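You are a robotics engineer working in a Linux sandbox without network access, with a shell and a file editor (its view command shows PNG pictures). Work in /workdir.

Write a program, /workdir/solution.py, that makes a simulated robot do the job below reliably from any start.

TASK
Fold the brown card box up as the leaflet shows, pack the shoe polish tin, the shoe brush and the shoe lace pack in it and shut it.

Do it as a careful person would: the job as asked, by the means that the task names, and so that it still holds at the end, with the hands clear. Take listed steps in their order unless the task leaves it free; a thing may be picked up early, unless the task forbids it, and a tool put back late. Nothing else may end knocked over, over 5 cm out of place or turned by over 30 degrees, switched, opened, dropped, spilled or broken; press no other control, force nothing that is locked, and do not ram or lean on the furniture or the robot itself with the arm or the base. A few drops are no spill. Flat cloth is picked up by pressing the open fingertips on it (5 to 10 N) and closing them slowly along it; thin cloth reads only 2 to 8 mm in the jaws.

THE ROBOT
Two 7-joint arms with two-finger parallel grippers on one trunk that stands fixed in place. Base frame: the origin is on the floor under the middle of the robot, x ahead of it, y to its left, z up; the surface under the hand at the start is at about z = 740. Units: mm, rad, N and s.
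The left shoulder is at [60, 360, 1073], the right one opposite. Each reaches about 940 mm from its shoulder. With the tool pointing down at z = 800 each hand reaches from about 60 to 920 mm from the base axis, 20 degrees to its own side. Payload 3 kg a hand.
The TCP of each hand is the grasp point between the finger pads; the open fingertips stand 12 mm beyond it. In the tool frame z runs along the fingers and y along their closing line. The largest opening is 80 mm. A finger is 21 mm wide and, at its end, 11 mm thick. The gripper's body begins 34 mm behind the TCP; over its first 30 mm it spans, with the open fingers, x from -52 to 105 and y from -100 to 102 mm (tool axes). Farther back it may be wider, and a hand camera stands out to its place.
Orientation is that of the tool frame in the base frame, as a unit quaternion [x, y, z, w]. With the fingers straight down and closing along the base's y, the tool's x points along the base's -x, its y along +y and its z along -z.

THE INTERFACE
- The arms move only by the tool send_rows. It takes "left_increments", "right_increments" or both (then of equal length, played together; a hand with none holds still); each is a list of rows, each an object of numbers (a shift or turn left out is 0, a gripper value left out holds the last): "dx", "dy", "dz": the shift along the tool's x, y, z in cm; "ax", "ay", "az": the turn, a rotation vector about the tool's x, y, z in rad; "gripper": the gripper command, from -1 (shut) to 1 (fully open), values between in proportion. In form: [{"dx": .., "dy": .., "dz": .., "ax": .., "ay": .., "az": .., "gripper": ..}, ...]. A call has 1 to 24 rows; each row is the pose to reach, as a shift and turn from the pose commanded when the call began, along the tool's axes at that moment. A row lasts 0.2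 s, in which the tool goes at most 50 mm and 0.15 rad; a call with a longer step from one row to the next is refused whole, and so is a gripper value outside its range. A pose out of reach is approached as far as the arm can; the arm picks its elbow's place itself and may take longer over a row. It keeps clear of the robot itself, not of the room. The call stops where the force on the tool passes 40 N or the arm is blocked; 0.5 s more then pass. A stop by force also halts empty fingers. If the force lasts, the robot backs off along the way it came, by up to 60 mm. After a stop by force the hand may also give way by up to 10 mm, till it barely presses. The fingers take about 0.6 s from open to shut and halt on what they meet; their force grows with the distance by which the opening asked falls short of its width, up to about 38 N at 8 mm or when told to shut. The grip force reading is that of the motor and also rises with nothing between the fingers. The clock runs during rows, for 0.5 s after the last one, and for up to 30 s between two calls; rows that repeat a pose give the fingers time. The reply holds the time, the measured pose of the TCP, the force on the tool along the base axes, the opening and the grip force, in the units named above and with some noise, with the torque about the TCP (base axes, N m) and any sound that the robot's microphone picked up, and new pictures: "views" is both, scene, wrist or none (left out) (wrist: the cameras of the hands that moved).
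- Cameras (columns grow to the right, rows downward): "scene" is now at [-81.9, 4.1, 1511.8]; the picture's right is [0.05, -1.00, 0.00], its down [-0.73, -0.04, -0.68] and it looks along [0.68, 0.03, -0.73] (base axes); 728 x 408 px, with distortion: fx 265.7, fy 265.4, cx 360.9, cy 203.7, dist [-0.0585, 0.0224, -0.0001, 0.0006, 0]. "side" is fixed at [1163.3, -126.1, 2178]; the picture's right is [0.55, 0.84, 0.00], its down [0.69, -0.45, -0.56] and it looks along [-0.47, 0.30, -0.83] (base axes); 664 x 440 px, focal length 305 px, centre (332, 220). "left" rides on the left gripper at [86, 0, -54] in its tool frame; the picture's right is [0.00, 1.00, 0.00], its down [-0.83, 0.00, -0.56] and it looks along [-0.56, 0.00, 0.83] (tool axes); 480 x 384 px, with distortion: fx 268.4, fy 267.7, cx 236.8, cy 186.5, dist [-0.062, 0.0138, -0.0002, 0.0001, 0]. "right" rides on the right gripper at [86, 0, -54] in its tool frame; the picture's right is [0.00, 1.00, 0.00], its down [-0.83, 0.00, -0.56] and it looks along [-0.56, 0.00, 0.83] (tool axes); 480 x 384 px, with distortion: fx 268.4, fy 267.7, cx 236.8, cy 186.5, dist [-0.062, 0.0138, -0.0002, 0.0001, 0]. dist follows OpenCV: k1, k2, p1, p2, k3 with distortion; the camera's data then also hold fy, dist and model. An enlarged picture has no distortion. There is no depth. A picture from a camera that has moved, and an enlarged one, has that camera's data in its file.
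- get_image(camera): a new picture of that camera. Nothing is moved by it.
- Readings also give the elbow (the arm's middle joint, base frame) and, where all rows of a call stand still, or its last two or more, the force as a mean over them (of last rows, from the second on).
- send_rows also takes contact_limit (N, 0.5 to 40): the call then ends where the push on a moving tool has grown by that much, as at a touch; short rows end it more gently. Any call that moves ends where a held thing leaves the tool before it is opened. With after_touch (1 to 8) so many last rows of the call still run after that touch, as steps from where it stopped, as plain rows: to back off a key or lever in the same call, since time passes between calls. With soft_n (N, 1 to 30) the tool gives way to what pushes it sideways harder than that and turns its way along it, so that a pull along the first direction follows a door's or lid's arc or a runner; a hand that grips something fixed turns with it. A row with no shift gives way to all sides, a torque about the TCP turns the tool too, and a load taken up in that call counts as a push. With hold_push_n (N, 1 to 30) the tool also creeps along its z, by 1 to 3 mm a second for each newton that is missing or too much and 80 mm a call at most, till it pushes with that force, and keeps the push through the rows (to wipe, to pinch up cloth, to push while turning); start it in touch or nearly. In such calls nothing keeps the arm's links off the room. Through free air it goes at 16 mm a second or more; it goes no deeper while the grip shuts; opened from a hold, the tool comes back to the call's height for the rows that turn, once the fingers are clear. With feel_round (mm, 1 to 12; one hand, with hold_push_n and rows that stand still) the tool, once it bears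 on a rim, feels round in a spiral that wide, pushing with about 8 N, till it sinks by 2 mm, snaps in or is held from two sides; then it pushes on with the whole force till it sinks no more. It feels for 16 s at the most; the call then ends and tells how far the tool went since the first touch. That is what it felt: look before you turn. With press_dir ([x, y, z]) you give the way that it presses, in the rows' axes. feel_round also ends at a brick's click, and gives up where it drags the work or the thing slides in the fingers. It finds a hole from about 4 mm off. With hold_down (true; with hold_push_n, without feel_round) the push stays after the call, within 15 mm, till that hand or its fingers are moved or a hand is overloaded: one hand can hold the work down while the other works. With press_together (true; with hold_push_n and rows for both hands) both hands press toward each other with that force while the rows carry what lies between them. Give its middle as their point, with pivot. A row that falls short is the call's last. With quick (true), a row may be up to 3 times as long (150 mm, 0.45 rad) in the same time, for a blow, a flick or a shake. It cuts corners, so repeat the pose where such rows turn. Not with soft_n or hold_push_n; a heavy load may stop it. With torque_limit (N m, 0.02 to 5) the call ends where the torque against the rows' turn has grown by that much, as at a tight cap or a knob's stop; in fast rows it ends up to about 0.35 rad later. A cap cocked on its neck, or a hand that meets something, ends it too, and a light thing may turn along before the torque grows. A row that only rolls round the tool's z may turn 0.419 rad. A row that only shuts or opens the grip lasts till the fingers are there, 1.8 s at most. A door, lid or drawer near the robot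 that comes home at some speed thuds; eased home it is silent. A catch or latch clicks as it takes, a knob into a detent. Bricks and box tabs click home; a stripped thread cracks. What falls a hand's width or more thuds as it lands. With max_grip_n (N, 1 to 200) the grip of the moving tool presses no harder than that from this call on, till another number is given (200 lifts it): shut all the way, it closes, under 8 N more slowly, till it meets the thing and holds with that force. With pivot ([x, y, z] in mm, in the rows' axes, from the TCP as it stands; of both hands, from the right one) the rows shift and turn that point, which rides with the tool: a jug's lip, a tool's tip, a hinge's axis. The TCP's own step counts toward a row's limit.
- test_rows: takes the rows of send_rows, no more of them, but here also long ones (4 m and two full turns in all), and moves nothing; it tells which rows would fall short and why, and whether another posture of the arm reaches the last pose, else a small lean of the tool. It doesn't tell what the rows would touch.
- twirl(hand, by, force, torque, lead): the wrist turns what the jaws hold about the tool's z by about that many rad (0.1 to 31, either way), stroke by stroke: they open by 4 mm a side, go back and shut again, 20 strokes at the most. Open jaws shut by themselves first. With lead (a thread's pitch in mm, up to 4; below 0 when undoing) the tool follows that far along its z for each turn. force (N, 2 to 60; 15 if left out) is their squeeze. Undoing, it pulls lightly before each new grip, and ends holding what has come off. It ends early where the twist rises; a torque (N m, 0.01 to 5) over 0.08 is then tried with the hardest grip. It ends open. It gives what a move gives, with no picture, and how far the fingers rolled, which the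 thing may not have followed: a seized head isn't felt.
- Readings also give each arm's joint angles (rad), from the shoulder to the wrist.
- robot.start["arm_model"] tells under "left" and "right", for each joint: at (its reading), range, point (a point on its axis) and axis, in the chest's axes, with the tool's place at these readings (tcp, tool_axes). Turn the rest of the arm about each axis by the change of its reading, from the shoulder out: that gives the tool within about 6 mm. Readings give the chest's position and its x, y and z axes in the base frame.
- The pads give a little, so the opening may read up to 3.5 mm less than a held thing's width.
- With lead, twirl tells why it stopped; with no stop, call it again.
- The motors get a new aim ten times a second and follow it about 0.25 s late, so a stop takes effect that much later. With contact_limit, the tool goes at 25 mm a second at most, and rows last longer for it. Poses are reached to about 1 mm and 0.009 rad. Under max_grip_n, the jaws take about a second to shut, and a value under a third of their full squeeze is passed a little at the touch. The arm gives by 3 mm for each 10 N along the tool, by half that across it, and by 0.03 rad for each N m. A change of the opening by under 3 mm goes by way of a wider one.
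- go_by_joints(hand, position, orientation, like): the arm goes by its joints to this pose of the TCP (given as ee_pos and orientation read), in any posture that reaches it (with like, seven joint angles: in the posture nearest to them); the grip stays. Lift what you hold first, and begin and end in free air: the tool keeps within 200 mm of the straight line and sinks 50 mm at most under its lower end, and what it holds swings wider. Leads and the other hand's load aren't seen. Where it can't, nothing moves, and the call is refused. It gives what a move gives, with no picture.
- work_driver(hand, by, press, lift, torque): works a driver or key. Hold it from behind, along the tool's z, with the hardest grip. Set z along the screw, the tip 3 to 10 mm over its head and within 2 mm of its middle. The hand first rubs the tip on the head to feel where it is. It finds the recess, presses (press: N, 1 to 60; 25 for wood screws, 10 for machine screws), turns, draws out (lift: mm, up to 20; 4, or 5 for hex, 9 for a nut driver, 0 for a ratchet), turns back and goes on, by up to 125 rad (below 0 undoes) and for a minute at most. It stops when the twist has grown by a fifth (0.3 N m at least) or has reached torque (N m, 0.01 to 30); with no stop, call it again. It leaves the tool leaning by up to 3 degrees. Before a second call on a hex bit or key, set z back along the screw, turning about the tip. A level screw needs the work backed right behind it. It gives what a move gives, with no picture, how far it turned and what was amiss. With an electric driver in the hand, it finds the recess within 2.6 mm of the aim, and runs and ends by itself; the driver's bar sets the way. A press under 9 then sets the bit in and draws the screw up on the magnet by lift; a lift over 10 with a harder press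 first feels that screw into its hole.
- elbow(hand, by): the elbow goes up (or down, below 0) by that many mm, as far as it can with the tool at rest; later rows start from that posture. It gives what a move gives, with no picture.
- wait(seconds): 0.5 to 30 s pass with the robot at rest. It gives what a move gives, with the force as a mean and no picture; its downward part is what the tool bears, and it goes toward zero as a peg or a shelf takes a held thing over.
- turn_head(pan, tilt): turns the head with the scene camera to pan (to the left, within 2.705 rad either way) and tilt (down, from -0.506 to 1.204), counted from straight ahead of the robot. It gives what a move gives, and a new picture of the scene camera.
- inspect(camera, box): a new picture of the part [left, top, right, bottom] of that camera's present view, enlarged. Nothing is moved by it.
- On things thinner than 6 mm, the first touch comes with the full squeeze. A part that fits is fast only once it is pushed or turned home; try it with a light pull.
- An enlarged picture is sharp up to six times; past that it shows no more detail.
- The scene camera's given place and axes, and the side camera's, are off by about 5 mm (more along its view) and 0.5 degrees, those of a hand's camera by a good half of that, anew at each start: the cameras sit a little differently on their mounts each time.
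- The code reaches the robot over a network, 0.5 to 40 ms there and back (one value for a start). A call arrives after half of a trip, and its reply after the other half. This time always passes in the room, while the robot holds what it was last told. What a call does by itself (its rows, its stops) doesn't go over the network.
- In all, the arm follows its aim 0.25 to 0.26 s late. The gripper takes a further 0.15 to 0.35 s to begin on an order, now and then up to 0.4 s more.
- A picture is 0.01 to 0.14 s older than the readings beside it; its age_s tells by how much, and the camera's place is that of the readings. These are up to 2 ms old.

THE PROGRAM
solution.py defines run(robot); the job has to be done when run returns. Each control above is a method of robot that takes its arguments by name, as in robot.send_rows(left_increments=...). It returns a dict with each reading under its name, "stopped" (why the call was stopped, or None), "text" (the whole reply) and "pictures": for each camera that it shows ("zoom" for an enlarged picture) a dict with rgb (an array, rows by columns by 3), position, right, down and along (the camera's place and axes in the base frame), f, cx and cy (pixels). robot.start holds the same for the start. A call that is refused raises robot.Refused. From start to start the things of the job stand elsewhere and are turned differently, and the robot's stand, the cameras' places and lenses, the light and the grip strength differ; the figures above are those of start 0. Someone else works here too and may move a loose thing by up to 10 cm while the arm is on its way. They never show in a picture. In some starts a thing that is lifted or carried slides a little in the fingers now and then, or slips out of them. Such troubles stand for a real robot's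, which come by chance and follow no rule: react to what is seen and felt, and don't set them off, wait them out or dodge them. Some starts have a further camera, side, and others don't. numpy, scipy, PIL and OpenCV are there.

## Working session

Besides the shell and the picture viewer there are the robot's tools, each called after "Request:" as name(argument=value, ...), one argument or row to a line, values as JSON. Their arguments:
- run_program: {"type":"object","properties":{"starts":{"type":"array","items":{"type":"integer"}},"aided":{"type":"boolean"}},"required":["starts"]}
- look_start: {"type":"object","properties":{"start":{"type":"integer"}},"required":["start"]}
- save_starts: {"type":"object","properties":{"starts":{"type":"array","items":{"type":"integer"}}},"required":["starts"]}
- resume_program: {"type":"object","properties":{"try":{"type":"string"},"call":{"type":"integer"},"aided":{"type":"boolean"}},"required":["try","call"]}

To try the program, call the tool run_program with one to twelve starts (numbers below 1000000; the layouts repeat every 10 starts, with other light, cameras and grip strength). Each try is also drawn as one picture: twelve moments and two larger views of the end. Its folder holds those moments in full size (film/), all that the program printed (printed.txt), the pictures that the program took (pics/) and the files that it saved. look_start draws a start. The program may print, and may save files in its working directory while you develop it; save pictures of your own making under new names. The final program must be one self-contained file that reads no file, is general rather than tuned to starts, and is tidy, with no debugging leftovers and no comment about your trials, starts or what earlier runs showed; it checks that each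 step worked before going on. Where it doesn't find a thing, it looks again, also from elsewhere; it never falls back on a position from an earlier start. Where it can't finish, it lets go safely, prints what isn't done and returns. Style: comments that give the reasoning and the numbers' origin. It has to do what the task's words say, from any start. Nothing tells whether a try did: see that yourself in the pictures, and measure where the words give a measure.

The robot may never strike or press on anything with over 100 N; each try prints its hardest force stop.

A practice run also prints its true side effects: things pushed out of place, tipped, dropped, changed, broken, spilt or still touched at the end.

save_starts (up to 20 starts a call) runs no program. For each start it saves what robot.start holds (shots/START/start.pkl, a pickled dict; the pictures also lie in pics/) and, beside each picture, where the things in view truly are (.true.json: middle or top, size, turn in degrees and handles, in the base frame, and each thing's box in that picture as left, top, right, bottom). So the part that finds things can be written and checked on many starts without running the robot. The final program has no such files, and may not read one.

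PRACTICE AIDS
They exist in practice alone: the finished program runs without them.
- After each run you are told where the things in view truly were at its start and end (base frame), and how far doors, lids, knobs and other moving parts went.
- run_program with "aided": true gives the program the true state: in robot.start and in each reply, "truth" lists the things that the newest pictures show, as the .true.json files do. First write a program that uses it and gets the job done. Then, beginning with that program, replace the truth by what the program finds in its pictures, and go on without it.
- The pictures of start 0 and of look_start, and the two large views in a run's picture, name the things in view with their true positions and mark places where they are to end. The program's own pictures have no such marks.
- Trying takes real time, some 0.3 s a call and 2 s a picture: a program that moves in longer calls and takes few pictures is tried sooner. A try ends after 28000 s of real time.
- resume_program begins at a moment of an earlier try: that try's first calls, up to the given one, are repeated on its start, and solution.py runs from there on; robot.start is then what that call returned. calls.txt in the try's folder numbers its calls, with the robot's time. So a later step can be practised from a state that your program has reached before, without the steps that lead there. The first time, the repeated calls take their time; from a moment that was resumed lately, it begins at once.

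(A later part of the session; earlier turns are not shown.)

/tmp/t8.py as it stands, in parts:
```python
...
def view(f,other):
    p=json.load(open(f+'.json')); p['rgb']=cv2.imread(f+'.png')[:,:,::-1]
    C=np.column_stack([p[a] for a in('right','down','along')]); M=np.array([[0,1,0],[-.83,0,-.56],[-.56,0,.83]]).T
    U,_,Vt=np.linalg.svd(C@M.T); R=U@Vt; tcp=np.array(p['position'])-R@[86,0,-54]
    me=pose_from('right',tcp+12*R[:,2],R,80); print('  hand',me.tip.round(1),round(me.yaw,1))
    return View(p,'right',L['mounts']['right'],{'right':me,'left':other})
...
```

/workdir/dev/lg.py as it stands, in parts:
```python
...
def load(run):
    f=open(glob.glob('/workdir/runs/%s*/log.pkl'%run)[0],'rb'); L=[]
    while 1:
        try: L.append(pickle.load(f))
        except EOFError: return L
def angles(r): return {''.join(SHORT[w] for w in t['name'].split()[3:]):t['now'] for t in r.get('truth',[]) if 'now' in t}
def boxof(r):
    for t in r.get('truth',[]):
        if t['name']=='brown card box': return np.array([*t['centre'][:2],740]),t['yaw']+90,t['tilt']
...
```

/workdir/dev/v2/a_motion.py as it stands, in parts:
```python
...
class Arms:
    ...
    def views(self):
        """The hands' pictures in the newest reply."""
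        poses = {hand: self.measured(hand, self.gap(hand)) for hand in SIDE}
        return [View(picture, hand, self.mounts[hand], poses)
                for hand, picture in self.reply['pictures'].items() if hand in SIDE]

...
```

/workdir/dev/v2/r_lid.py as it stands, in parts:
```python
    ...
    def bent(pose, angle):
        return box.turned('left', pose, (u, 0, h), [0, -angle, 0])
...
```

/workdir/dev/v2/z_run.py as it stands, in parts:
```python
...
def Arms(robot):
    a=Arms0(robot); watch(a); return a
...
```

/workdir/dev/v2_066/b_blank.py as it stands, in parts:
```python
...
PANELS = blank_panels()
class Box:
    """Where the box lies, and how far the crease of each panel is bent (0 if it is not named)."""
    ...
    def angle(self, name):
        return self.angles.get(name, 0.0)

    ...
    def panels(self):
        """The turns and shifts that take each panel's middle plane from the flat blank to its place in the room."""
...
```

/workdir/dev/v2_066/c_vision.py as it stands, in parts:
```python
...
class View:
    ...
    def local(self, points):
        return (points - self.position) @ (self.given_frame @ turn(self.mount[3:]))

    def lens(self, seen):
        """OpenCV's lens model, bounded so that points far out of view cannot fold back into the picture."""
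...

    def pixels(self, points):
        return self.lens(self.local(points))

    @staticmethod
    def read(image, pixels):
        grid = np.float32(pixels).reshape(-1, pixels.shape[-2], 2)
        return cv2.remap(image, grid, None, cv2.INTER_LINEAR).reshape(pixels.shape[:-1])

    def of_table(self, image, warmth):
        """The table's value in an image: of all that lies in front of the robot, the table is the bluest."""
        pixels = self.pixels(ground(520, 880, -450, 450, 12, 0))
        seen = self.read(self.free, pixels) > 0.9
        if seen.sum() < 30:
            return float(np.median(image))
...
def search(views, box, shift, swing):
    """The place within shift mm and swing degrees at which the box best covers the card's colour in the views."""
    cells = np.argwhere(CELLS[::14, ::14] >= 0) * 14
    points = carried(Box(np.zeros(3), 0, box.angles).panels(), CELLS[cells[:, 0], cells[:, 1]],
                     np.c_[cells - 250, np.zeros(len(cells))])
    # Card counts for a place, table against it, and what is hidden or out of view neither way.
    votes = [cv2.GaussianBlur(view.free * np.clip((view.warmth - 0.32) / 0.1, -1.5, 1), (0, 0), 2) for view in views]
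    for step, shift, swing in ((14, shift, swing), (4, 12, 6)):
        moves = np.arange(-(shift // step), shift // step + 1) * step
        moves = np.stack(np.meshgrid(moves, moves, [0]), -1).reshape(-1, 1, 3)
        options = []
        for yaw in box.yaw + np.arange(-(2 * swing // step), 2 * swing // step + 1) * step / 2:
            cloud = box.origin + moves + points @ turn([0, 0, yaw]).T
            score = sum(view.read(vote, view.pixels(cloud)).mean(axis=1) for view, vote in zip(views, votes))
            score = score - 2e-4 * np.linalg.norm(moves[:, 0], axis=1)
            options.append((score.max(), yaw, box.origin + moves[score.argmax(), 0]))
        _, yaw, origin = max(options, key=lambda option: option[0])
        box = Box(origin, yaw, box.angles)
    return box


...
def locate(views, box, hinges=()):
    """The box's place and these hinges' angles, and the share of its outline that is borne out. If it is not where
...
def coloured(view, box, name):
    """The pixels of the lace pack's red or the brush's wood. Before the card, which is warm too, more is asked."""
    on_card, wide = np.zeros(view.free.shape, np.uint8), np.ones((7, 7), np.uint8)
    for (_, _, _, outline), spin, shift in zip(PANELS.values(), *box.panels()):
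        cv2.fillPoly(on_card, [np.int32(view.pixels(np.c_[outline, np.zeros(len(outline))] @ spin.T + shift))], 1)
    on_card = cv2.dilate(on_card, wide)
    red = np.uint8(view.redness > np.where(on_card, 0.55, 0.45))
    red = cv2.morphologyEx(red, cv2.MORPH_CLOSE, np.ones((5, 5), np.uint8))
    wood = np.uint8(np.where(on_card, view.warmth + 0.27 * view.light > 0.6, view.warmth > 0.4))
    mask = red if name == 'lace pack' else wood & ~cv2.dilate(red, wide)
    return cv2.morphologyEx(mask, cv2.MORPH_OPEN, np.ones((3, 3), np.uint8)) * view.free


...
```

```bash
cd /workdir; for r in 072_start110 072_start111 072_start113 072_start114 072_start115 072_start116; do echo == $r; grep -a NOTE runs/$r/dev.txt | cut -c1-170 | grep -v "click" | head -8; grep -ac "" runs/$r/calls.txt; done; sed -n 250,262p runs/072_start113/calls.txt | cut -c1-150; cat dev/z_run_lid.py; ls runs/072_start113 | head -80 | tr '\n' ' '
```

```text
== 072_start110
   NOTE 224 ['carry:2', 'put_in:14'] stopped in row 9 (right hand): the held thing left the tool; the commanded pose is now the measured one []
293
== 072_start111
   NOTE 151 ['raise_side:20', 'achieve:5'] stopped in row 12 (left hand): the force on the tool passed its limit at 40 N (the readings are from after the stop); the comma
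278
== 072_start113
   NOTE 177 ['carry:2', 'put_in:14'] stopped in row 9 (left hand): the held thing left the tool; the commanded pose is now the measured one []
   NOTE 189 ['carry:2', 'put_in:16'] stopped in row 12 (left hand): the force on the tool changed by as much as was asked; the commanded pose now lies on the row's line, 
278
== 072_start114
   NOTE 195 ['carry:2', 'put_in:14'] stopped in row 9 (right hand): the held thing left the tool; the commanded pose is now the measured one []
   NOTE 302 ['carry_lid:3', 'lower_lid:6'] stopped in row 3 (left hand): the force on the tool changed by as much as was asked; the commanded pose now lies on the row's l
332
== 072_start115
   NOTE 291 ['carry_lid:3', 'lower_lid:6'] stopped in row 3 (left hand): the force on the tool changed by as much as was asked; the commanded pose now lies on the row's l
   NOTE 324 ['lower_lid:8', 'lower_:2'] stopped in row 4 (left hand): the force on the tool changed by as much as was asked; the commanded pose now lies on the row's line
333
== 072_start116
268
250 599.3 s send_rows
251 600.9 s send_rows
252 602.2 s send_rows
253 605.8 s send_rows
254 609.1 s send_rows
255 613.1 s send_rows
256 614.3 s send_rows
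257 615.2 s send_rows
258 616.7 s send_rows
259 619.8 s send_rows
260 621.2 s send_rows
261 622.8 s send_rows
262 624.3 s send_rows

FORCE=1
def run(robot):
    a,box,n=resume(robot,['left'])
    G=globals(); lower0=lower_lid; count=[0]
    def lower_(arms,box):
        count[0]+=1
        if count[0]>FORCE: return lower0(arms,box)
        carry_lid(arms, box, 6, (95, 105, 115,122,135))
        for ang in (136,150,165):
            p=carrying(box,ang); u,h=np.array([47,53.2])+57*ray(ang)+ray(ang-90)-40*ray(0)
            arms.move(5,left=box.pose(u,0,h,-90,(0,0),80))
        arms.wait(4); snap(arms,'forced',w=60,cam='side')
        raise Stopped('forced')
    reopen0=reopen
    def reopen_(arms,box):
        snap(arms,'sprung',w=60,cam='side'); out=reopen0(arms,box); snap(arms,'reopened',w=70,cam='side'); return out
    G.update(lower_lid=lower_,reopen=reopen_,fold_wing=lambda *k:None)
    try: shut_lid(a,box); print('shut')
    except (Failure,robot.Refused) as e: print('FAIL',e)
    snap(a,'end',w=70,cam='side')
calls.txt dev.txt film film.png loc_003.pkl loc_010.pkl loc_016.pkl loc_027.pkl loc_037.pkl loc_059.pkl loc_082.pkl loc_105.pkl loc_123.pkl loc_142.pkl loc_155.pkl loc_170.pkl loc_180.pkl loc_192.pkl loc_200.pkl loc_211.pkl loc_221.pkl loc_233.pkl loc_234.pkl loc_247.pkl loc_266.pkl loc_268.pkl loc_278.pkl log.pkl pics printed.txt rep_001.pkl rep_002.pkl rep_003.pkl rep_010.pkl rep_016.pkl rep_027.pkl rep_037.pkl rep_059.pkl rep_082.pkl rep_105.pkl rep_123.pkl rep_142.pkl rep_155.pkl rep_170.pkl rep_173.pkl rep_180.pkl rep_183.pkl rep_192.pkl rep_193.pkl rep_200.pkl rep_202.pkl rep_211.pkl rep_212.pkl rep_213.pkl rep_214.pkl rep_221.pkl rep_223.pkl rep_233.pkl rep_234.pkl rep_246.pkl rep_247.pkl rep_264.pkl rep_266.pkl rep_268.pkl rep_278.pkl solution.py 
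```

```bash
cd /workdir; sed -n 80,400p dev/v2/m_walls.py
```

```text
    arms.move(12, right=[against_front(box, angle, 40) for angle in (120, 100, 65)])
    arms.move(right=box.pose(-90, -150, 100, -30, (10, 10)))


def fold_front(arms, box, goal):
    box = achieve(arms, box, crease_back, {'back': 23}, 16, hands=['right'], prepare=partial(drag, goal=goal))
    return achieve(arms, box, raise_front, {'front': 81}, 72, hands=['right'])


def ramp(v, lean):
    """How high over the fingertips' middle a leaning finger is, at the wing's edge, with the tips v from the middle."""
    return 10.5 * sind(lean) + (117 - v + 10.5 * cosd(lean)) * cosd(lean) / sind(lean)


def under_lid(box, angle):
    """The right hand's shut fingers come from the side under the wing, which lies in the lid's plane."""
    lean, v = np.interp(angle, (20, 40), (48, 60)), np.interp(angle, (20, 40), (99, 92))
    below = 11.5 * sind(angle) + ramp(v, lean) * cosd(angle) + 1
    u, h = [48.5, 1] + np.interp(angle, (20, 80), (116, 98)) * ray(angle) - below * ray(angle + 90)
    return box.pose(u, -v, max(h, 11.5), -90, (0, lean))


def behind_lid(box, hand, angle):
    """The wide open hand astride a wing, with the rear pad holding lid and back wall at this angle. Shut fingers
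    would bend the wing with their thick roots. The pad slides toward the crease as it goes, so as not to lift."""
    s, lean, v = SIDE[hand], np.interp(angle, (35, 60), (60, 72)), np.interp(angle, (35, 60), (97, 90))
    u, h = [48.5, 1] + np.interp(angle, (20, 80, 140), (116, 104, 98)) * ray(angle) - ray(angle + 90)
    h -= np.interp(angle, (75, 105), (ramp(v, lean), -10))
    return box.pose(u - 40, v * s, h, 90 * s, (0, -lean * s), 80)


def lift_back(arms, box):
    """Brings the back wall to rest at about 40 degrees, high enough for the open hand. The left hand holds the base
    for this first, hardest part, with the wrist turned so that the lid has room to rise."""
    def hold(h):
        return box.pose(-14, 20, h, gap=50)
    beside = box.aside(under_lid(box, 17), -42)
    arms.move(right=[station(box, 'right'), box.pose(60, -175, 90, -90, (0, 45)), shifted(beside, [0, 0, 22])])
    arms.move(6, right=beside)
    arms.move(15, right=under_lid(box, 17))
    arms.move(left=[arms.raised('left', 85), hold(85), hold(25)])
    press(arms, 'left', hold(2), 6.5)
    arms.move(12, right=[under_lid(box, angle) for angle in (25, 35, 50, 65, 78)])
    arms.wait(1.5)
    arms.move(20, right=[under_lid(box, angle) for angle in (60, 45, 33)])
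    arms.move(left=[hold(75), flap_hold(box, 'left', 75)])
    arms.move(right=box.aside(arms.aim['right'], -45))


def raise_back(arms, box):
    """Takes lid and back wall over to the wall's stop at 140 degrees; the lid gives by some 8 more."""
    behind = partial(behind_lid, box, 'right')
    if box.angle('back') < 32:
        lift_back(arms, box)
    else:
        arms.move(left=[station(box, 'left', -90, 10, 64), flap_hold(box, 'left', 60)],
                  right=station(box, 'right', 90, 60, 80))
    first = max(32, box.angle('back') - 8)
    arms.move(right=box.aside(behind(first), -45))
    arms.grip('right', 80)
    press(arms, 'left', flap_hold(box, 'left', 3.8), 8)
    angles = [first] + [angle for angle in (45, 60, 75, 90, 105, 120, 132, 143, 148) if angle > first]
    arms.move(15, right=[behind(angle) for angle in angles])
    arms.wait(7)
    arms.move(20, right=[behind(angle) for angle in (130, 115, 100, 90, 75)])
    arms.move(right=box.aside(arms.aim['right'], -70))
    arms.move(15, left=arms.raised('left', 50))


def fold_back(arms, box):
    return achieve(arms, box, raise_back, {'back': 81}, 72, ['front'])


# ------------------------------------------------------------------------------------------------------------ ears

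def hook_ears(arms, box, hand, ears):
    """Turns flat ears in by about 45 degrees, with the hand slanting in from the side: an upright one would meet
    the lid's wing. It pushes low down, since a push high on an ear tips the wall instead."""
    s = SIDE[hand]

    def at(u, v, gap, h=12, lean=42):
        return box.pose(u, v * s, h, 90 * s, (0, -lean * s), gap)
    if 'back' in ears:
        # The open hand goes astride the ear; as it shuts, the rear finger draws the ear forward.
        arms.move(**{hand: [at(28, 170, 80, 70), at(28, 145, 80, 32)]})
        arms.move(8, **{hand: at(28, 120, 80)})
        arms.grip(hand, 30)
        arms.move(8, **{hand: [at(12, 108, 30), at(4, 96, 30, 16, 52)] + [at(4, 86, 30, 23, 60)] * 5})
        arms.move(25, **{hand: [at(0, 125, 30, 26, 56), at(0, 150, 30, 30)]})
    if 'front' in ears:
        arms.move(25, **{hand: at(-76, 150, 0, 30)})
        arms.move(8, **{hand: [at(-76, 120, 0), at(-48, 118, 0), at(-33, 108, 0)] + [at(-25, 96, 0, 14, 48)] * 4})
        arms.move(25, **{hand: at(-42, 128, 0, 18)})
    arms.move(25, **{hand: at(-68, 165, 0, 55, 20)})


# For each ear: the height and forward lean of the shut fingers, their way (u, v) in an arc round the ear's crease
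# at (+-48.5, 79) till the ear is at about 155 degrees, and their way out between the two ears.
SWEEP = {'back': (17, 17, [(27, 134), (26, 122), (18, 110), (14, 99), (13, 86), (16, 74), (22, 65), (31, 59)],
                  [(14, 70), (9, 112)]),
         'front': (15, 0, [(-34, 148), (-36, 126), (-25, 112), (-14, 94), (-12, 76), (-16, 66), (-26, 56)],
                   [(-12, 70), (-10, 112)])}


def sweep_ear(arms, box, hand, ear):
    height, lean, (start, *arc), out = SWEEP[ear]

    def at(u, v, h=height):
        return box.pose(u, v * SIDE[hand], h, 0, (lean, 0))
    arms.move(25, **{hand: [at(0.7 * start[0], 158, 40), at(*start)]})
    arms.move(8, **{hand: [at(*place) for place in arc]})
    arms.wait(3)
    arms.move(15, **{hand: [at(*place) for place in out] + [at(6, 148, 28)]})


def turn_ears_in(arms, box, hand):
    """Folds the ears on this hand's side that are not in yet, while the other hand holds the far side flap."""
    other = OTHER[hand]
    angle = {ear: box.angle('%s %s ear' % (hand, ear)) for ear in SWEEP}
    flat = [ear for ear in SWEEP if angle[ear] < 50]
    arms.move(**{hand: [station(box, hand), station(box, hand, 90, 42, 80) if flat else station(box, hand)],
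                 other: [station(box, other), station(box, other, -90, 10, 64), flap_hold(box, other, 60)]})
    press(arms, other, flap_hold(box, other, 3.8), 8)
    if flat:
        hook_ears(arms, box, hand, flat)
    arms.move(**{hand: box.pose(-68, 165 * SIDE[hand], 55, 0, (10, 0))})
    for ear in SWEEP:
        if angle[ear] < 82:
            sweep_ear(arms, box, hand, ear)
    arms.move(**{hand: box.pose(-10, 170 * SIDE[hand], 70), other: flap_hold(box, other, 60)})


def fold_ears(arms, box):
    for hand in ('right', 'left'):
        # Under 78 degrees an ear's lower edge still stands on the side flap and keeps it from rising.
        ears = {hand + ' front ear': 88, hand + ' back ear': 88}
        box = achieve(arms, box, partial(turn_ears_in, hand=hand), ears, 78, ['front', 'back'])
    return box


# ------------------------------------------------------------------------------------------------------ side walls

def front_pinch(box, hand, angle, r=35, gap=0):
    """The fingers astride the front wall at this angle, r from its crease, and leaning out of the other's way."""
    s = SIDE[hand]
    upright = box.pose(-48.5, 52 * s, 1 + r, -90 * s, (0, -28 * s), gap)
    return box.turned(hand, upright, (-48.5, 0, 1), [0, angle - 90, 0])


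def take_front(arms, box, holder, angle=86):
    """Pinches the front wall: a firm hold on the box, by which that wall can also be set upright."""
    arms.move(**{holder: [station(box, holder), station(box, holder, -90, 28, 36),
                          front_pinch(box, holder, angle, 90, 36)], OTHER[holder]: station(box, OTHER[holder])})
    arms.move(15, **{holder: front_pinch(box, holder, angle, gap=36)})
    arms.grip(holder, 0)


def leave_front(arms, box, holder):
    s = SIDE[holder]
    arms.grip(holder, 30)
    arms.move(**{holder: [front_pinch(box, holder, 86, 75, 30),
                          box.pose(-68, 190 * s, 80, -90 * s, (0, -10 * s), 30)]})


def right_back(arms, box, hand):
    """Folding its ears has drawn the back wall outward; a push to just past upright brings it back to 80 degrees."""
    out = 70 * SIDE[hand]
    arms.move(**{hand: [station(box, hand, 90, 40, 80), box.aside(behind_lid(box, hand, 64), out)]})
    arms.move(15, **{hand: behind_lid(box, hand, 64)})
    arms.move(10, **{hand: [behind_lid(box, hand, angle) for angle in (80, 97, 97, 97, 72)]})
    arms.move(**{hand: [box.aside(arms.aim[hand], out), station(box, hand, 90, 40)]})


def raise_side(arms, box, hand, front):
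    """The holder rolls the box by 8 degrees, which lifts this side's flap off the table. The shut fingers go under
    it and push it upright, nearer and nearer to its crease so that only that one bends. It springs back to 45."""
    s, holder = SIDE[hand], OTHER[hand]

    def at(v, h, lean=36):
        return box.pose(-22, v * s, h, 90 * s, (0, -lean * s))

    def scoop(angle, r, lean):
        """The tip's upper corner on the outside of the flap at this angle, r from its crease."""
        inward, h = [0, 1] + r * ray(180 - angle) - ray(90 - angle) - 10.5 * ray(lean)
        return at(81 - inward, h, lean)

    def rolled(degrees):
        return box.turned(holder, front_pinch(box, holder, front), (0, -81 * s, 0), [degrees * s, 0, 0])
    arms.move(**{hand: [station(box, hand, 90, 36), at(210, 60)]})
    arms.move(15, **{hand: at(210, 13)})
    arms.move(5, **{holder: [rolled(4), rolled(8)]})
    arms.move(12, **{hand: at(172, 13)})
    arms.move(8, **{holder: [rolled(4), rolled(0)], hand: [at(172, 18), scoop(15, 86, 42)]})
    arms.move(10, **{hand: [scoop(30, 80, 52), scoop(45, 72, 58), scoop(60, 60, 60), scoop(75, 42, 60),
                            scoop(90, 32, 61)]})
    # An ear's corner stands above the side wall's top unless its own wall is at 83 degrees or more.
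    arms.move(5, **{holder: front_pinch(box, holder, 86)})
    arms.wait(1)
    arms.move(20, **{hand: [scoop(70, 44, 60), scoop(48, 70, 60), at(190, 45, 55)]})


def fork(box, hand, inward, h, tilt, gap=34):
    """The fingers closing along v, tilted toward the box, with the inner pad's end this far inside the side crease."""
    s = SIDE[hand]
    inward, h = [inward, h] - gap / 2 * ray(tilt)
    return box.pose(-7, (81 - inward) * s, h, 0, (0, -tilt * s), gap)


def roll_over(arms, box, hand):
    """The inner finger sets the flap upright, and goes on over the wall's top and down inside, folding the two top
    creases; the outer finger comes down outside the wall and keeps it from giving way."""
    at = partial(fork, box, hand)
    if box.angle(hand + ' inner') < 25:
        arms.move(**{hand: [station(box, hand, gap=34), at(-115, 62, 27)]})
        arms.move(14, **{hand: [at(-72, 60, 27), at(-42, 76, 27), at(-12, 84, 25)]})
        arms.move(8, **{hand: [at(10, 80, 25), at(23, 68, 25)]})
    else:
        # A flap that has sprung back from a first go is hooked over already, and it takes the outer finger of the
        # wide open hand to set it upright.
        arms.move(**{hand: [station(box, hand, gap=80), at(-20, 72, 30, 80)]})
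        arms.move(8, **{hand: at(66, 72, 30, 80)})
    arms.move(6, **{hand: [at(28, 56, 25), at(30, 43, 15), at(31, 26, 0)]})
    arms.move(3, **{hand: at(28, 26, 0)})
    arms.grip(hand, 22)
    arms.move(5, **{hand: [at(19, 24, 0, 22), at(18, 13, 0, 22)]})
    arms.move(3, **{hand: at(13.5, 13, 0, 22)})


def latch(arms, box, hand, clicks):
    """Pinches the doubled wall, which slides the tab along the floor to its slot, and presses on the wall's top with
    the gripper's body, with 28 N, till the tab has crept in and there are more clicks than these."""
    for force in (14, 28):
        if arms.grip(hand, 0, max_grip_n=force) < 8.5:  # outer wall, ear and inner wall make 6 mm
            break
    # Now a light grip, so that the pads can slide down the outer wall. Should they stick, 14 mm still make under 40 N.
    arms.attempt(1.5, max_grip_n=5, **{hand: [fork(box, hand, 6.5, -1, 0, 0)] * 3})
    for _ in range(20):
        if arms.clicks > clicks:
            break
        # The hand gives way sideways, so that it neither drags the box nor leans the wall.
        force = arms.force(hand)
        shift = np.r_[np.clip(force[:2] / 5, -2, 2), -np.clip((28 - force[2]) / 2.2, -2, 3)]
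        arms.attempt(1, **{hand: [shifted(arms.aim[hand], shift)] * 10})
    # Wide open, or a finger would lift the box on the way out.
    arms.grip(hand, 40, max_grip_n=200)
    arms.move(**{hand: [box.pose(-7, 79 * SIDE[hand], 75, gap=40), box.pose(-75, 180 * SIDE[hand], 90, gap=40)]})


def roll_in(arms, box, hand):
    """Rolls and presses till the tab clicks. A wall that stays up after three silent goes is held by its tab too."""
    outer, top, inner = (hand + ' ' + part for part in ('outer', 'top', 'inner'))
    clicks = arms.clicks
    for _ in range(3):
        try:
            roll_over(arms, box, hand)
            latch(arms, box, hand, clicks)
        except Stopped:
            withdraw(arms, box, [hand])
        if arms.clicks > clicks:
            break
        # Unlatched, the flap's three creases spring back to 0.6 of their 90 degrees.
        box = look(arms, box.bent({outer: 54, top: 54, inner: 54}), hinges=[outer, inner], hands=[hand])
    if arms.clicks == clicks and box.angle(outer) < 75:
        raise Failure('the tab of the %s wall does not click in' % hand)
    return box.bent({outer: 90, top: 90, inner: 90, hand + ' front ear': 89, hand + ' back ear': 89})


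def fold_side(arms, box, hand, first):
    """One hand raises a side flap and rolls it in over the ears, while the other holds the front wall."""
    holder, outer = OTHER[hand], hand + ' outer'
    front = 80 if first else 86  # the first flap passes the ears more easily with the front wall a little out
    take_front(arms, box, holder, 76 if first else 86)
    if first:
        arms.move(5, **{holder: front_pinch(box, holder, front)})
        right_back(arms, box, hand)
    box = box.bent({'front': 86, 'back': 82})
    box = achieve(arms, box, partial(raise_side, hand=hand, front=front), {outer: 45}, 33, ['back'], [hand])
    box = roll_in(arms, box, hand)
    leave_front(arms, box, holder)
    box = look(arms, box, {outer: 90}, ['back'])
    if box.angle(outer) < 80:
        raise Failure('the %s wall does not stay up' % hand)
    return box


def fold_sides(arms, box):
    return fold_side(arms, fold_side(arms, box, 'right', True), 'left', False)
```

```bash
cd /workdir; cp -r dev/v2 dev/v2_072; cat /tmp/t8.py 2>/dev/null | head -40; grep -a "look_at_lid\|is_shut" runs/06[4-9]*/dev.txt runs/07*/dev.txt | grep -av NOTE | awk '{print $1}' | sort -u | tr '\n' ' '
```

```text
import sys,json,glob,pickle; sys.path.insert(0,'/workdir/dev')
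import numpy as np,cv2
exec(''.join(open(f).read() for f in sorted(glob.glob('/workdir/dev/v2/[a-x]_*.py'))))
L=pickle.load(open('/workdir/runs/067_start107/loc_254.pkl','rb')); print(L['mounts'],L['box'][:2])
def view(f,other):
    p=json.load(open(f+'.json')); p['rgb']=cv2.imread(f+'.png')[:,:,::-1]
    C=np.column_stack([p[a] for a in('right','down','along')]); M=np.array([[0,1,0],[-.83,0,-.56],[-.56,0,.83]]).T
    U,_,Vt=np.linalg.svd(C@M.T); R=U@Vt; tcp=np.array(p['position'])-R@[86,0,-54]
    me=pose_from('right',tcp+12*R[:,2],R,80); print('  hand',me.tip.round(1),round(me.yaw,1))
    return View(p,'right',L['mounts']['right'],{'right':me,'left':other})
box=Box(*L['box'])
for run,ns in(('066_start107',(296,299,308)),('067_start107',(295,298,309))):
  for n,ang,th,H in zip(ns,({'back':84,'lid':0,'tuck':100},{'back':91,'lid':25,'tuck':116},{'back':88,'lid':45,'tuck':72} if run<'067' else {'back':90,'lid':90,'tuck':88}),(84,115,0),((),(),('lid','tuck'))):
    V=[view('/workdir/runs/%s/pics/%d_right'%(run,n),carrying(box,th) if th else station(box,'left'))]
    f,s=locate(V,box.bent(ang),H); print(run,n,'%.2f'%s,f.origin[:2].round(1),round(f.yaw,1),[round(f.angle(x)) for x in('back','lid','tuck')])
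cv2.imwrite('/tmp/a.png',np.hstack([cv2.resize(cv2.imread('/workdir/runs/'+f)[0:260,20:320],None,fx=2,fy=2,interpolation=cv2.INTER_CUBIC) for f in('066_start107/pics/299_right.png','067_start107/pics/298_right.png')]))
runs/064_start25/dev.txt:[268] runs/064_start26/dev.txt:[308] runs/064_start28/dev.txt:[266] runs/065_start25/dev.txt:[271] runs/067_start102/dev.txt:[272] runs/067_start107/dev.txt:[265] runs/067_start112/dev.txt:[279] runs/067_start117/dev.txt:[264] runs/070_start112/dev.txt:[272] runs/070_start112/dev.txt:[275] runs/072_start110/dev.txt:[288] runs/072_start110/dev.txt:[291] runs/072_start111/dev.txt:[278] runs/072_start113/dev.txt:[278] runs/072_start114/dev.txt:[274] runs/072_start114/dev.txt:[305] runs/072_start114/dev.txt:[332] runs/072_start115/dev.txt:[263] runs/072_start115/dev.txt:[294] runs/072_start115/dev.txt:[331] runs/072_start116/dev.txt:[263] runs/072_start116/dev.txt:[266] 
```

```bash
cd /workdir; python3 - <<'E'
import re
p='dev/v2/c_vision.py'; s=open(p).read()
old='''    def pixels(self, points):
        return self.lens(self.local(points))
'''
new='''    def pixels(self, points):
        return self.lens(self.local(points))

    def votes(self):
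        """Card counts for a pixel, table against it, and what is hidden neither way."""
        return self.free * np.clip((self.warmth - 0.32) / 0.1, -1.5, 1)

    def silhouette(self, box):
        covered = np.zeros(self.free.shape, np.uint8)
        for (_, _, _, outline), spin, shift in zip(PANELS.values(), *box.panels()):
            cv2.fillPoly(covered, [np.int32(self.pixels(np.c_[outline, np.zeros(len(outline))] @ spin.T + shift))], 1)
        return covered
'''
assert old in s; s=s.replace(old,new)
old='''    # Card counts for a place, table against it, and what is hidden or out of view neither way.
    votes = [cv2.GaussianBlur(view.free * np.clip((view.warmth - 0.32) / 0.1, -1.5, 1), (0, 0), 2) for view in views]
'''
new='''    votes = [cv2.GaussianBlur(view.votes(), (0, 0), 2) for view in views]
'''
assert old in s; s=s.replace(old,new)
old='''    on_card, wide = np.zeros(view.free.shape, np.uint8), np.ones((7, 7), np.uint8)
    for (_, _, _, outline), spin, shift in zip(PANELS.values(), *box.panels()):
        cv2.fillPoly(on_card, [np.int32(view.pixels(np.c_[outline, np.zeros(len(outline))] @ spin.T + shift))], 1)
    on_card = cv2.dilate(on_card, wide)
'''
new='''    wide = np.ones((7, 7), np.uint8)
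    on_card = cv2.dilate(view.silhouette(box), wide)
'''
assert old in s; s=s.replace(old,new)
open(p,'w').write(s)
E
cat > /tmp/t9.py <<'E'
import sys,json,glob,pickle,time,os; sys.path.insert(0,'/workdir/dev')
import numpy as np,cv2
import lg
exec(''.join(open(f).read() for f in sorted(glob.glob('/workdir/dev/v2/[a-x]_*.py'))))
CASES=[('064_start25',268),('064_start26',308),('064_start28',266),('065_start25',271),('067_start102',272),('067_start107',265),('067_start112',279),('067_start117',264),('072_start110',288),('072_start110',291),('072_start111',278),('072_start113',278),('072_start114',274),('072_start114',305),('072_start114',332),('072_start115',263),('072_start115',294),('072_start115',331),('072_start116',263)]
class R: pass
def get(run,n):
    d='/workdir/runs/'+run; r=pickle.load(open(d+'/rep_%03d.pkl'%n,'rb')); L=pickle.load(open(d+'/loc_%03d.pkl'%n,'rb'))
    rb=R(); rb.start=r; a=Arms(rb); a.mounts=L['mounts']
    T={};b=None
    for m,name,c,kw,x in lg.load(run):
        if m<=n: T.update(lg.angles(x)); b=lg.boxof(x) or b
    return a.views(),Box(*L['box']),T,b
def cover(views,box): return sum(np.sum(v.silhouette(box)*v.votes()) for v in views)
if __name__=='__main__':
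  for run,n in CASES:
    V,box,T,b=get(run,n); print(run,n,'true lid %.0f tuck %.0f'%(T['Lid'],T['tuck']),'moved',(b[0]-box.origin)[:2].round(0),'%.0f'%(b[1]-box.yaw))
    for lid,tuck in((90,88),(45,68),(15,64)):
        t=time.time(); f,s=locate(V,box.bent({'right wing':89,'left wing':89,'back':90,'lid':lid,'tuck':tuck}),['lid'])
        print('     hyp %d: lid %.0f q%.2f cover %.0f err %s %.1f  %.1fs'%(lid,f.angle('lid'),s,cover(V,f),(f.origin-b[0])[:2].round(0),f.yaw-b[1],time.time()-t))
E
python3 /tmp/t9.py
```

```text
064_start25 268 true lid 95 tuck 84 moved [5. 4.] -0
     hyp 90: lid 87 q0.84 cover 14649 err [-1.  1.] 0.3  0.7s
     hyp 45: lid 10 q0.62 cover 4354 err [-1.  1.] 0.4  1.6s
     hyp 15: lid 10 q0.62 cover 4263 err [-1.  1.] 0.4  1.4s
064_start26 308 true lid 94 tuck 85 moved [7. 4.] -0
     hyp 90: lid 93 q0.84 cover 14646 err [-1. -0.] -0.4  0.7s
     hyp 45: lid 78 q0.61 cover 12925 err [-1. -0.] -0.5  1.7s
     hyp 15: lid 11 q0.63 cover 4272 err [-1. -0.] -0.4  1.3s
064_start28 266 true lid 94 tuck 85 moved [2. 4.] -0
     hyp 90: lid 87 q0.82 cover 14450 err [-0. -0.] 0.0  0.8s
     hyp 45: lid 11 q0.61 cover 4200 err [-0. -0.] 0.1  1.5s
     hyp 15: lid 11 q0.61 cover 3974 err [-0. -0.] 0.1  1.3s
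065_start25 271 true lid 94 tuck 85 moved [2. 0.] -0
     hyp 90: lid 93 q0.85 cover 14808 err [-1.  0.] 0.4  0.8s
     hyp 45: lid 9 q0.63 cover 4008 err [-1.  1.] 0.4  1.8s
     hyp 15: lid 9 q0.63 cover 3696 err [-1.  1.] 0.4  1.5s
067_start102 272 true lid 93 tuck 86 moved [1. 1.] -1
     hyp 90: lid 87 q0.85 cover 15475 err [ 0. -0.] 0.3  0.9s
     hyp 45: lid 9 q0.61 cover 3925 err [ 0. -0.] 0.3  1.7s
     hyp 15: lid 9 q0.61 cover 3757 err [ 0. -0.] 0.3  1.4s
067_start107 265 true lid 94 tuck 86 moved [0. 4.] -0
     hyp 90: lid 87 q0.88 cover 15512 err [-1. -1.] -0.1  0.7s
     hyp 45: lid 5 q0.63 cover 4674 err [-1. -0.] -0.1  1.6s
     hyp 15: lid 5 q0.63 cover 4702 err [-1. -0.] -0.1  1.5s
067_start112 279 true lid 93 tuck 87 moved [2. 7.] 0
     hyp 90: lid 87 q0.84 cover 13976 err [-1.  0.] 0.2  1.0s
     hyp 45: lid 77 q0.58 cover 12262 err [-1.  0.] 0.3  1.8s
     hyp 15: lid 7 q0.64 cover 4200 err [-1.  0.] 0.3  1.9s
067_start117 264 true lid 94 tuck 85 moved [3. 5.] -0
     hyp 90: lid 87 q0.85 cover 14863 err [-1. -0.] -0.4  0.9s
     hyp 45: lid 12 q0.61 cover 4092 err [-1.  0.] -0.4  1.6s
     hyp 15: lid 12 q0.62 cover 3837 err [-1.  0.] -0.4  1.5s
072_start110 288 true lid 21 tuck 74 moved [-37.   0.] -0
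     hyp 90: lid 25 q0.51 cover 22124 err [0. 4.] 0.8  2.4s
     hyp 45: lid 22 q0.16 cover 11493 err [-16.  68.] 15.8  1.9s
     hyp 15: lid 23 q0.76 cover 23370 err [0. 0.] 0.7  1.5s
072_start110 291 true lid 21 tuck 74 moved [-37.   0.] -0
     hyp 90: lid 111 q0.10 cover 10425 err [-10. -55.] -11.3  2.7s
     hyp 45: lid 47 q0.11 cover 11468 err [26.  1.] -2.0  1.6s
     hyp 15: lid 24 q0.65 cover 23546 err [-1.  1.] 0.4  1.4s
072_start111 278 true lid 93 tuck 86 moved [-4.  4.] -0
     hyp 90: lid 88 q0.79 cover 14387 err [-0. -1.] -0.3  2.3s
     hyp 45: lid 4 q0.64 cover 4926 err [-0. -1.] -0.2  1.8s
     hyp 15: lid 4 q0.65 cover 4890 err [-0. -1.] -0.2  1.5s
072_start113 278 true lid 91 tuck 88 moved [-3.  6.] -1
     hyp 90: lid 88 q0.83 cover 15213 err [-0. -1.] 0.1  0.8s
     hyp 45: lid 6 q0.62 cover 4021 err [-0. -1.] 0.2  2.1s
     hyp 15: lid 6 q0.63 cover 3947 err [-0. -1.] 0.2  1.4s
072_start114 274 true lid 11 tuck 63 moved [-3.  4.] 0
     hyp 90: lid 10 q0.77 cover 20689 err [-1.  0.] -0.1  2.4s
     hyp 45: lid 10 q0.79 cover 22998 err [-1.  0.] -0.0  1.7s
     hyp 15: lid 11 q0.81 cover 23281 err [-1. -0.] -0.1  0.4s
072_start114 305 true lid 32 tuck 63 moved [14. -0.] 0
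     hyp 90: lid 35 q0.75 cover 20575 err [-1. -1.] 0.1  2.1s
     hyp 45: lid 35 q0.76 cover 22654 err [-1. -1.] 0.1  1.7s
     hyp 15: lid 34 q0.82 cover 23143 err [-2. -1.] 0.2  0.5s
072_start114 332 true lid 10 tuck 63 moved [15.  6.] -0
     hyp 90: lid 85 q0.69 cover 14579 err [-1. -0.] -0.0  2.2s
     hyp 45: lid 12 q0.73 cover 21418 err [-1. -1.] 0.2  1.7s
     hyp 15: lid 12 q0.76 cover 21678 err [-1. -1.] 0.2  1.4s
072_start115 263 true lid 19 tuck 68 moved [ 1. 41.] 15
     hyp 90: lid 88 q0.61 cover 11691 err [-1. -0.] 0.9  2.0s
     hyp 45: lid 21 q0.79 cover 15808 err [-1. -0.] 0.5  1.7s
     hyp 15: lid 22 q0.78 cover 15841 err [-1. -0.] 0.4  1.5s
072_start115 294 true lid 31 tuck 68 moved [10. 33.] -7
     hyp 90: lid 34 q0.76 cover 19090 err [-1. -0.] 0.5  2.1s
     hyp 45: lid -1 q0.09 cover 6093 err [ -2. -38.] 13.6  1.5s
     hyp 15: lid -1 q0.28 cover 13669 err [-16.  -0.] 14.8  1.3s
072_start115 331 true lid 44 tuck 67 moved [31. 17.] -1
     hyp 90: lid 107 q0.30 cover 8084 err [-56. 107.] 29.3  2.0s
     hyp 45: lid 46 q0.86 cover 20001 err [-1.  0.] 0.8  1.1s
     hyp 15: lid 47 q0.87 cover 20122 err [-1.  1.] 0.6  0.9s
072_start116 263 true lid 51 tuck -52 moved [ 28. 201.] 45
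     hyp 90: lid 99 q0.05 cover 220 err [ 31. -58.] -50.8  2.3s
     hyp 45: lid -2 q0.02 cover -1610 err [ 21. -63.] -46.0  1.4s
     hyp 15: lid 11 q0.04 cover -11151 err [ -37. -134.] -40.9  1.5s
```

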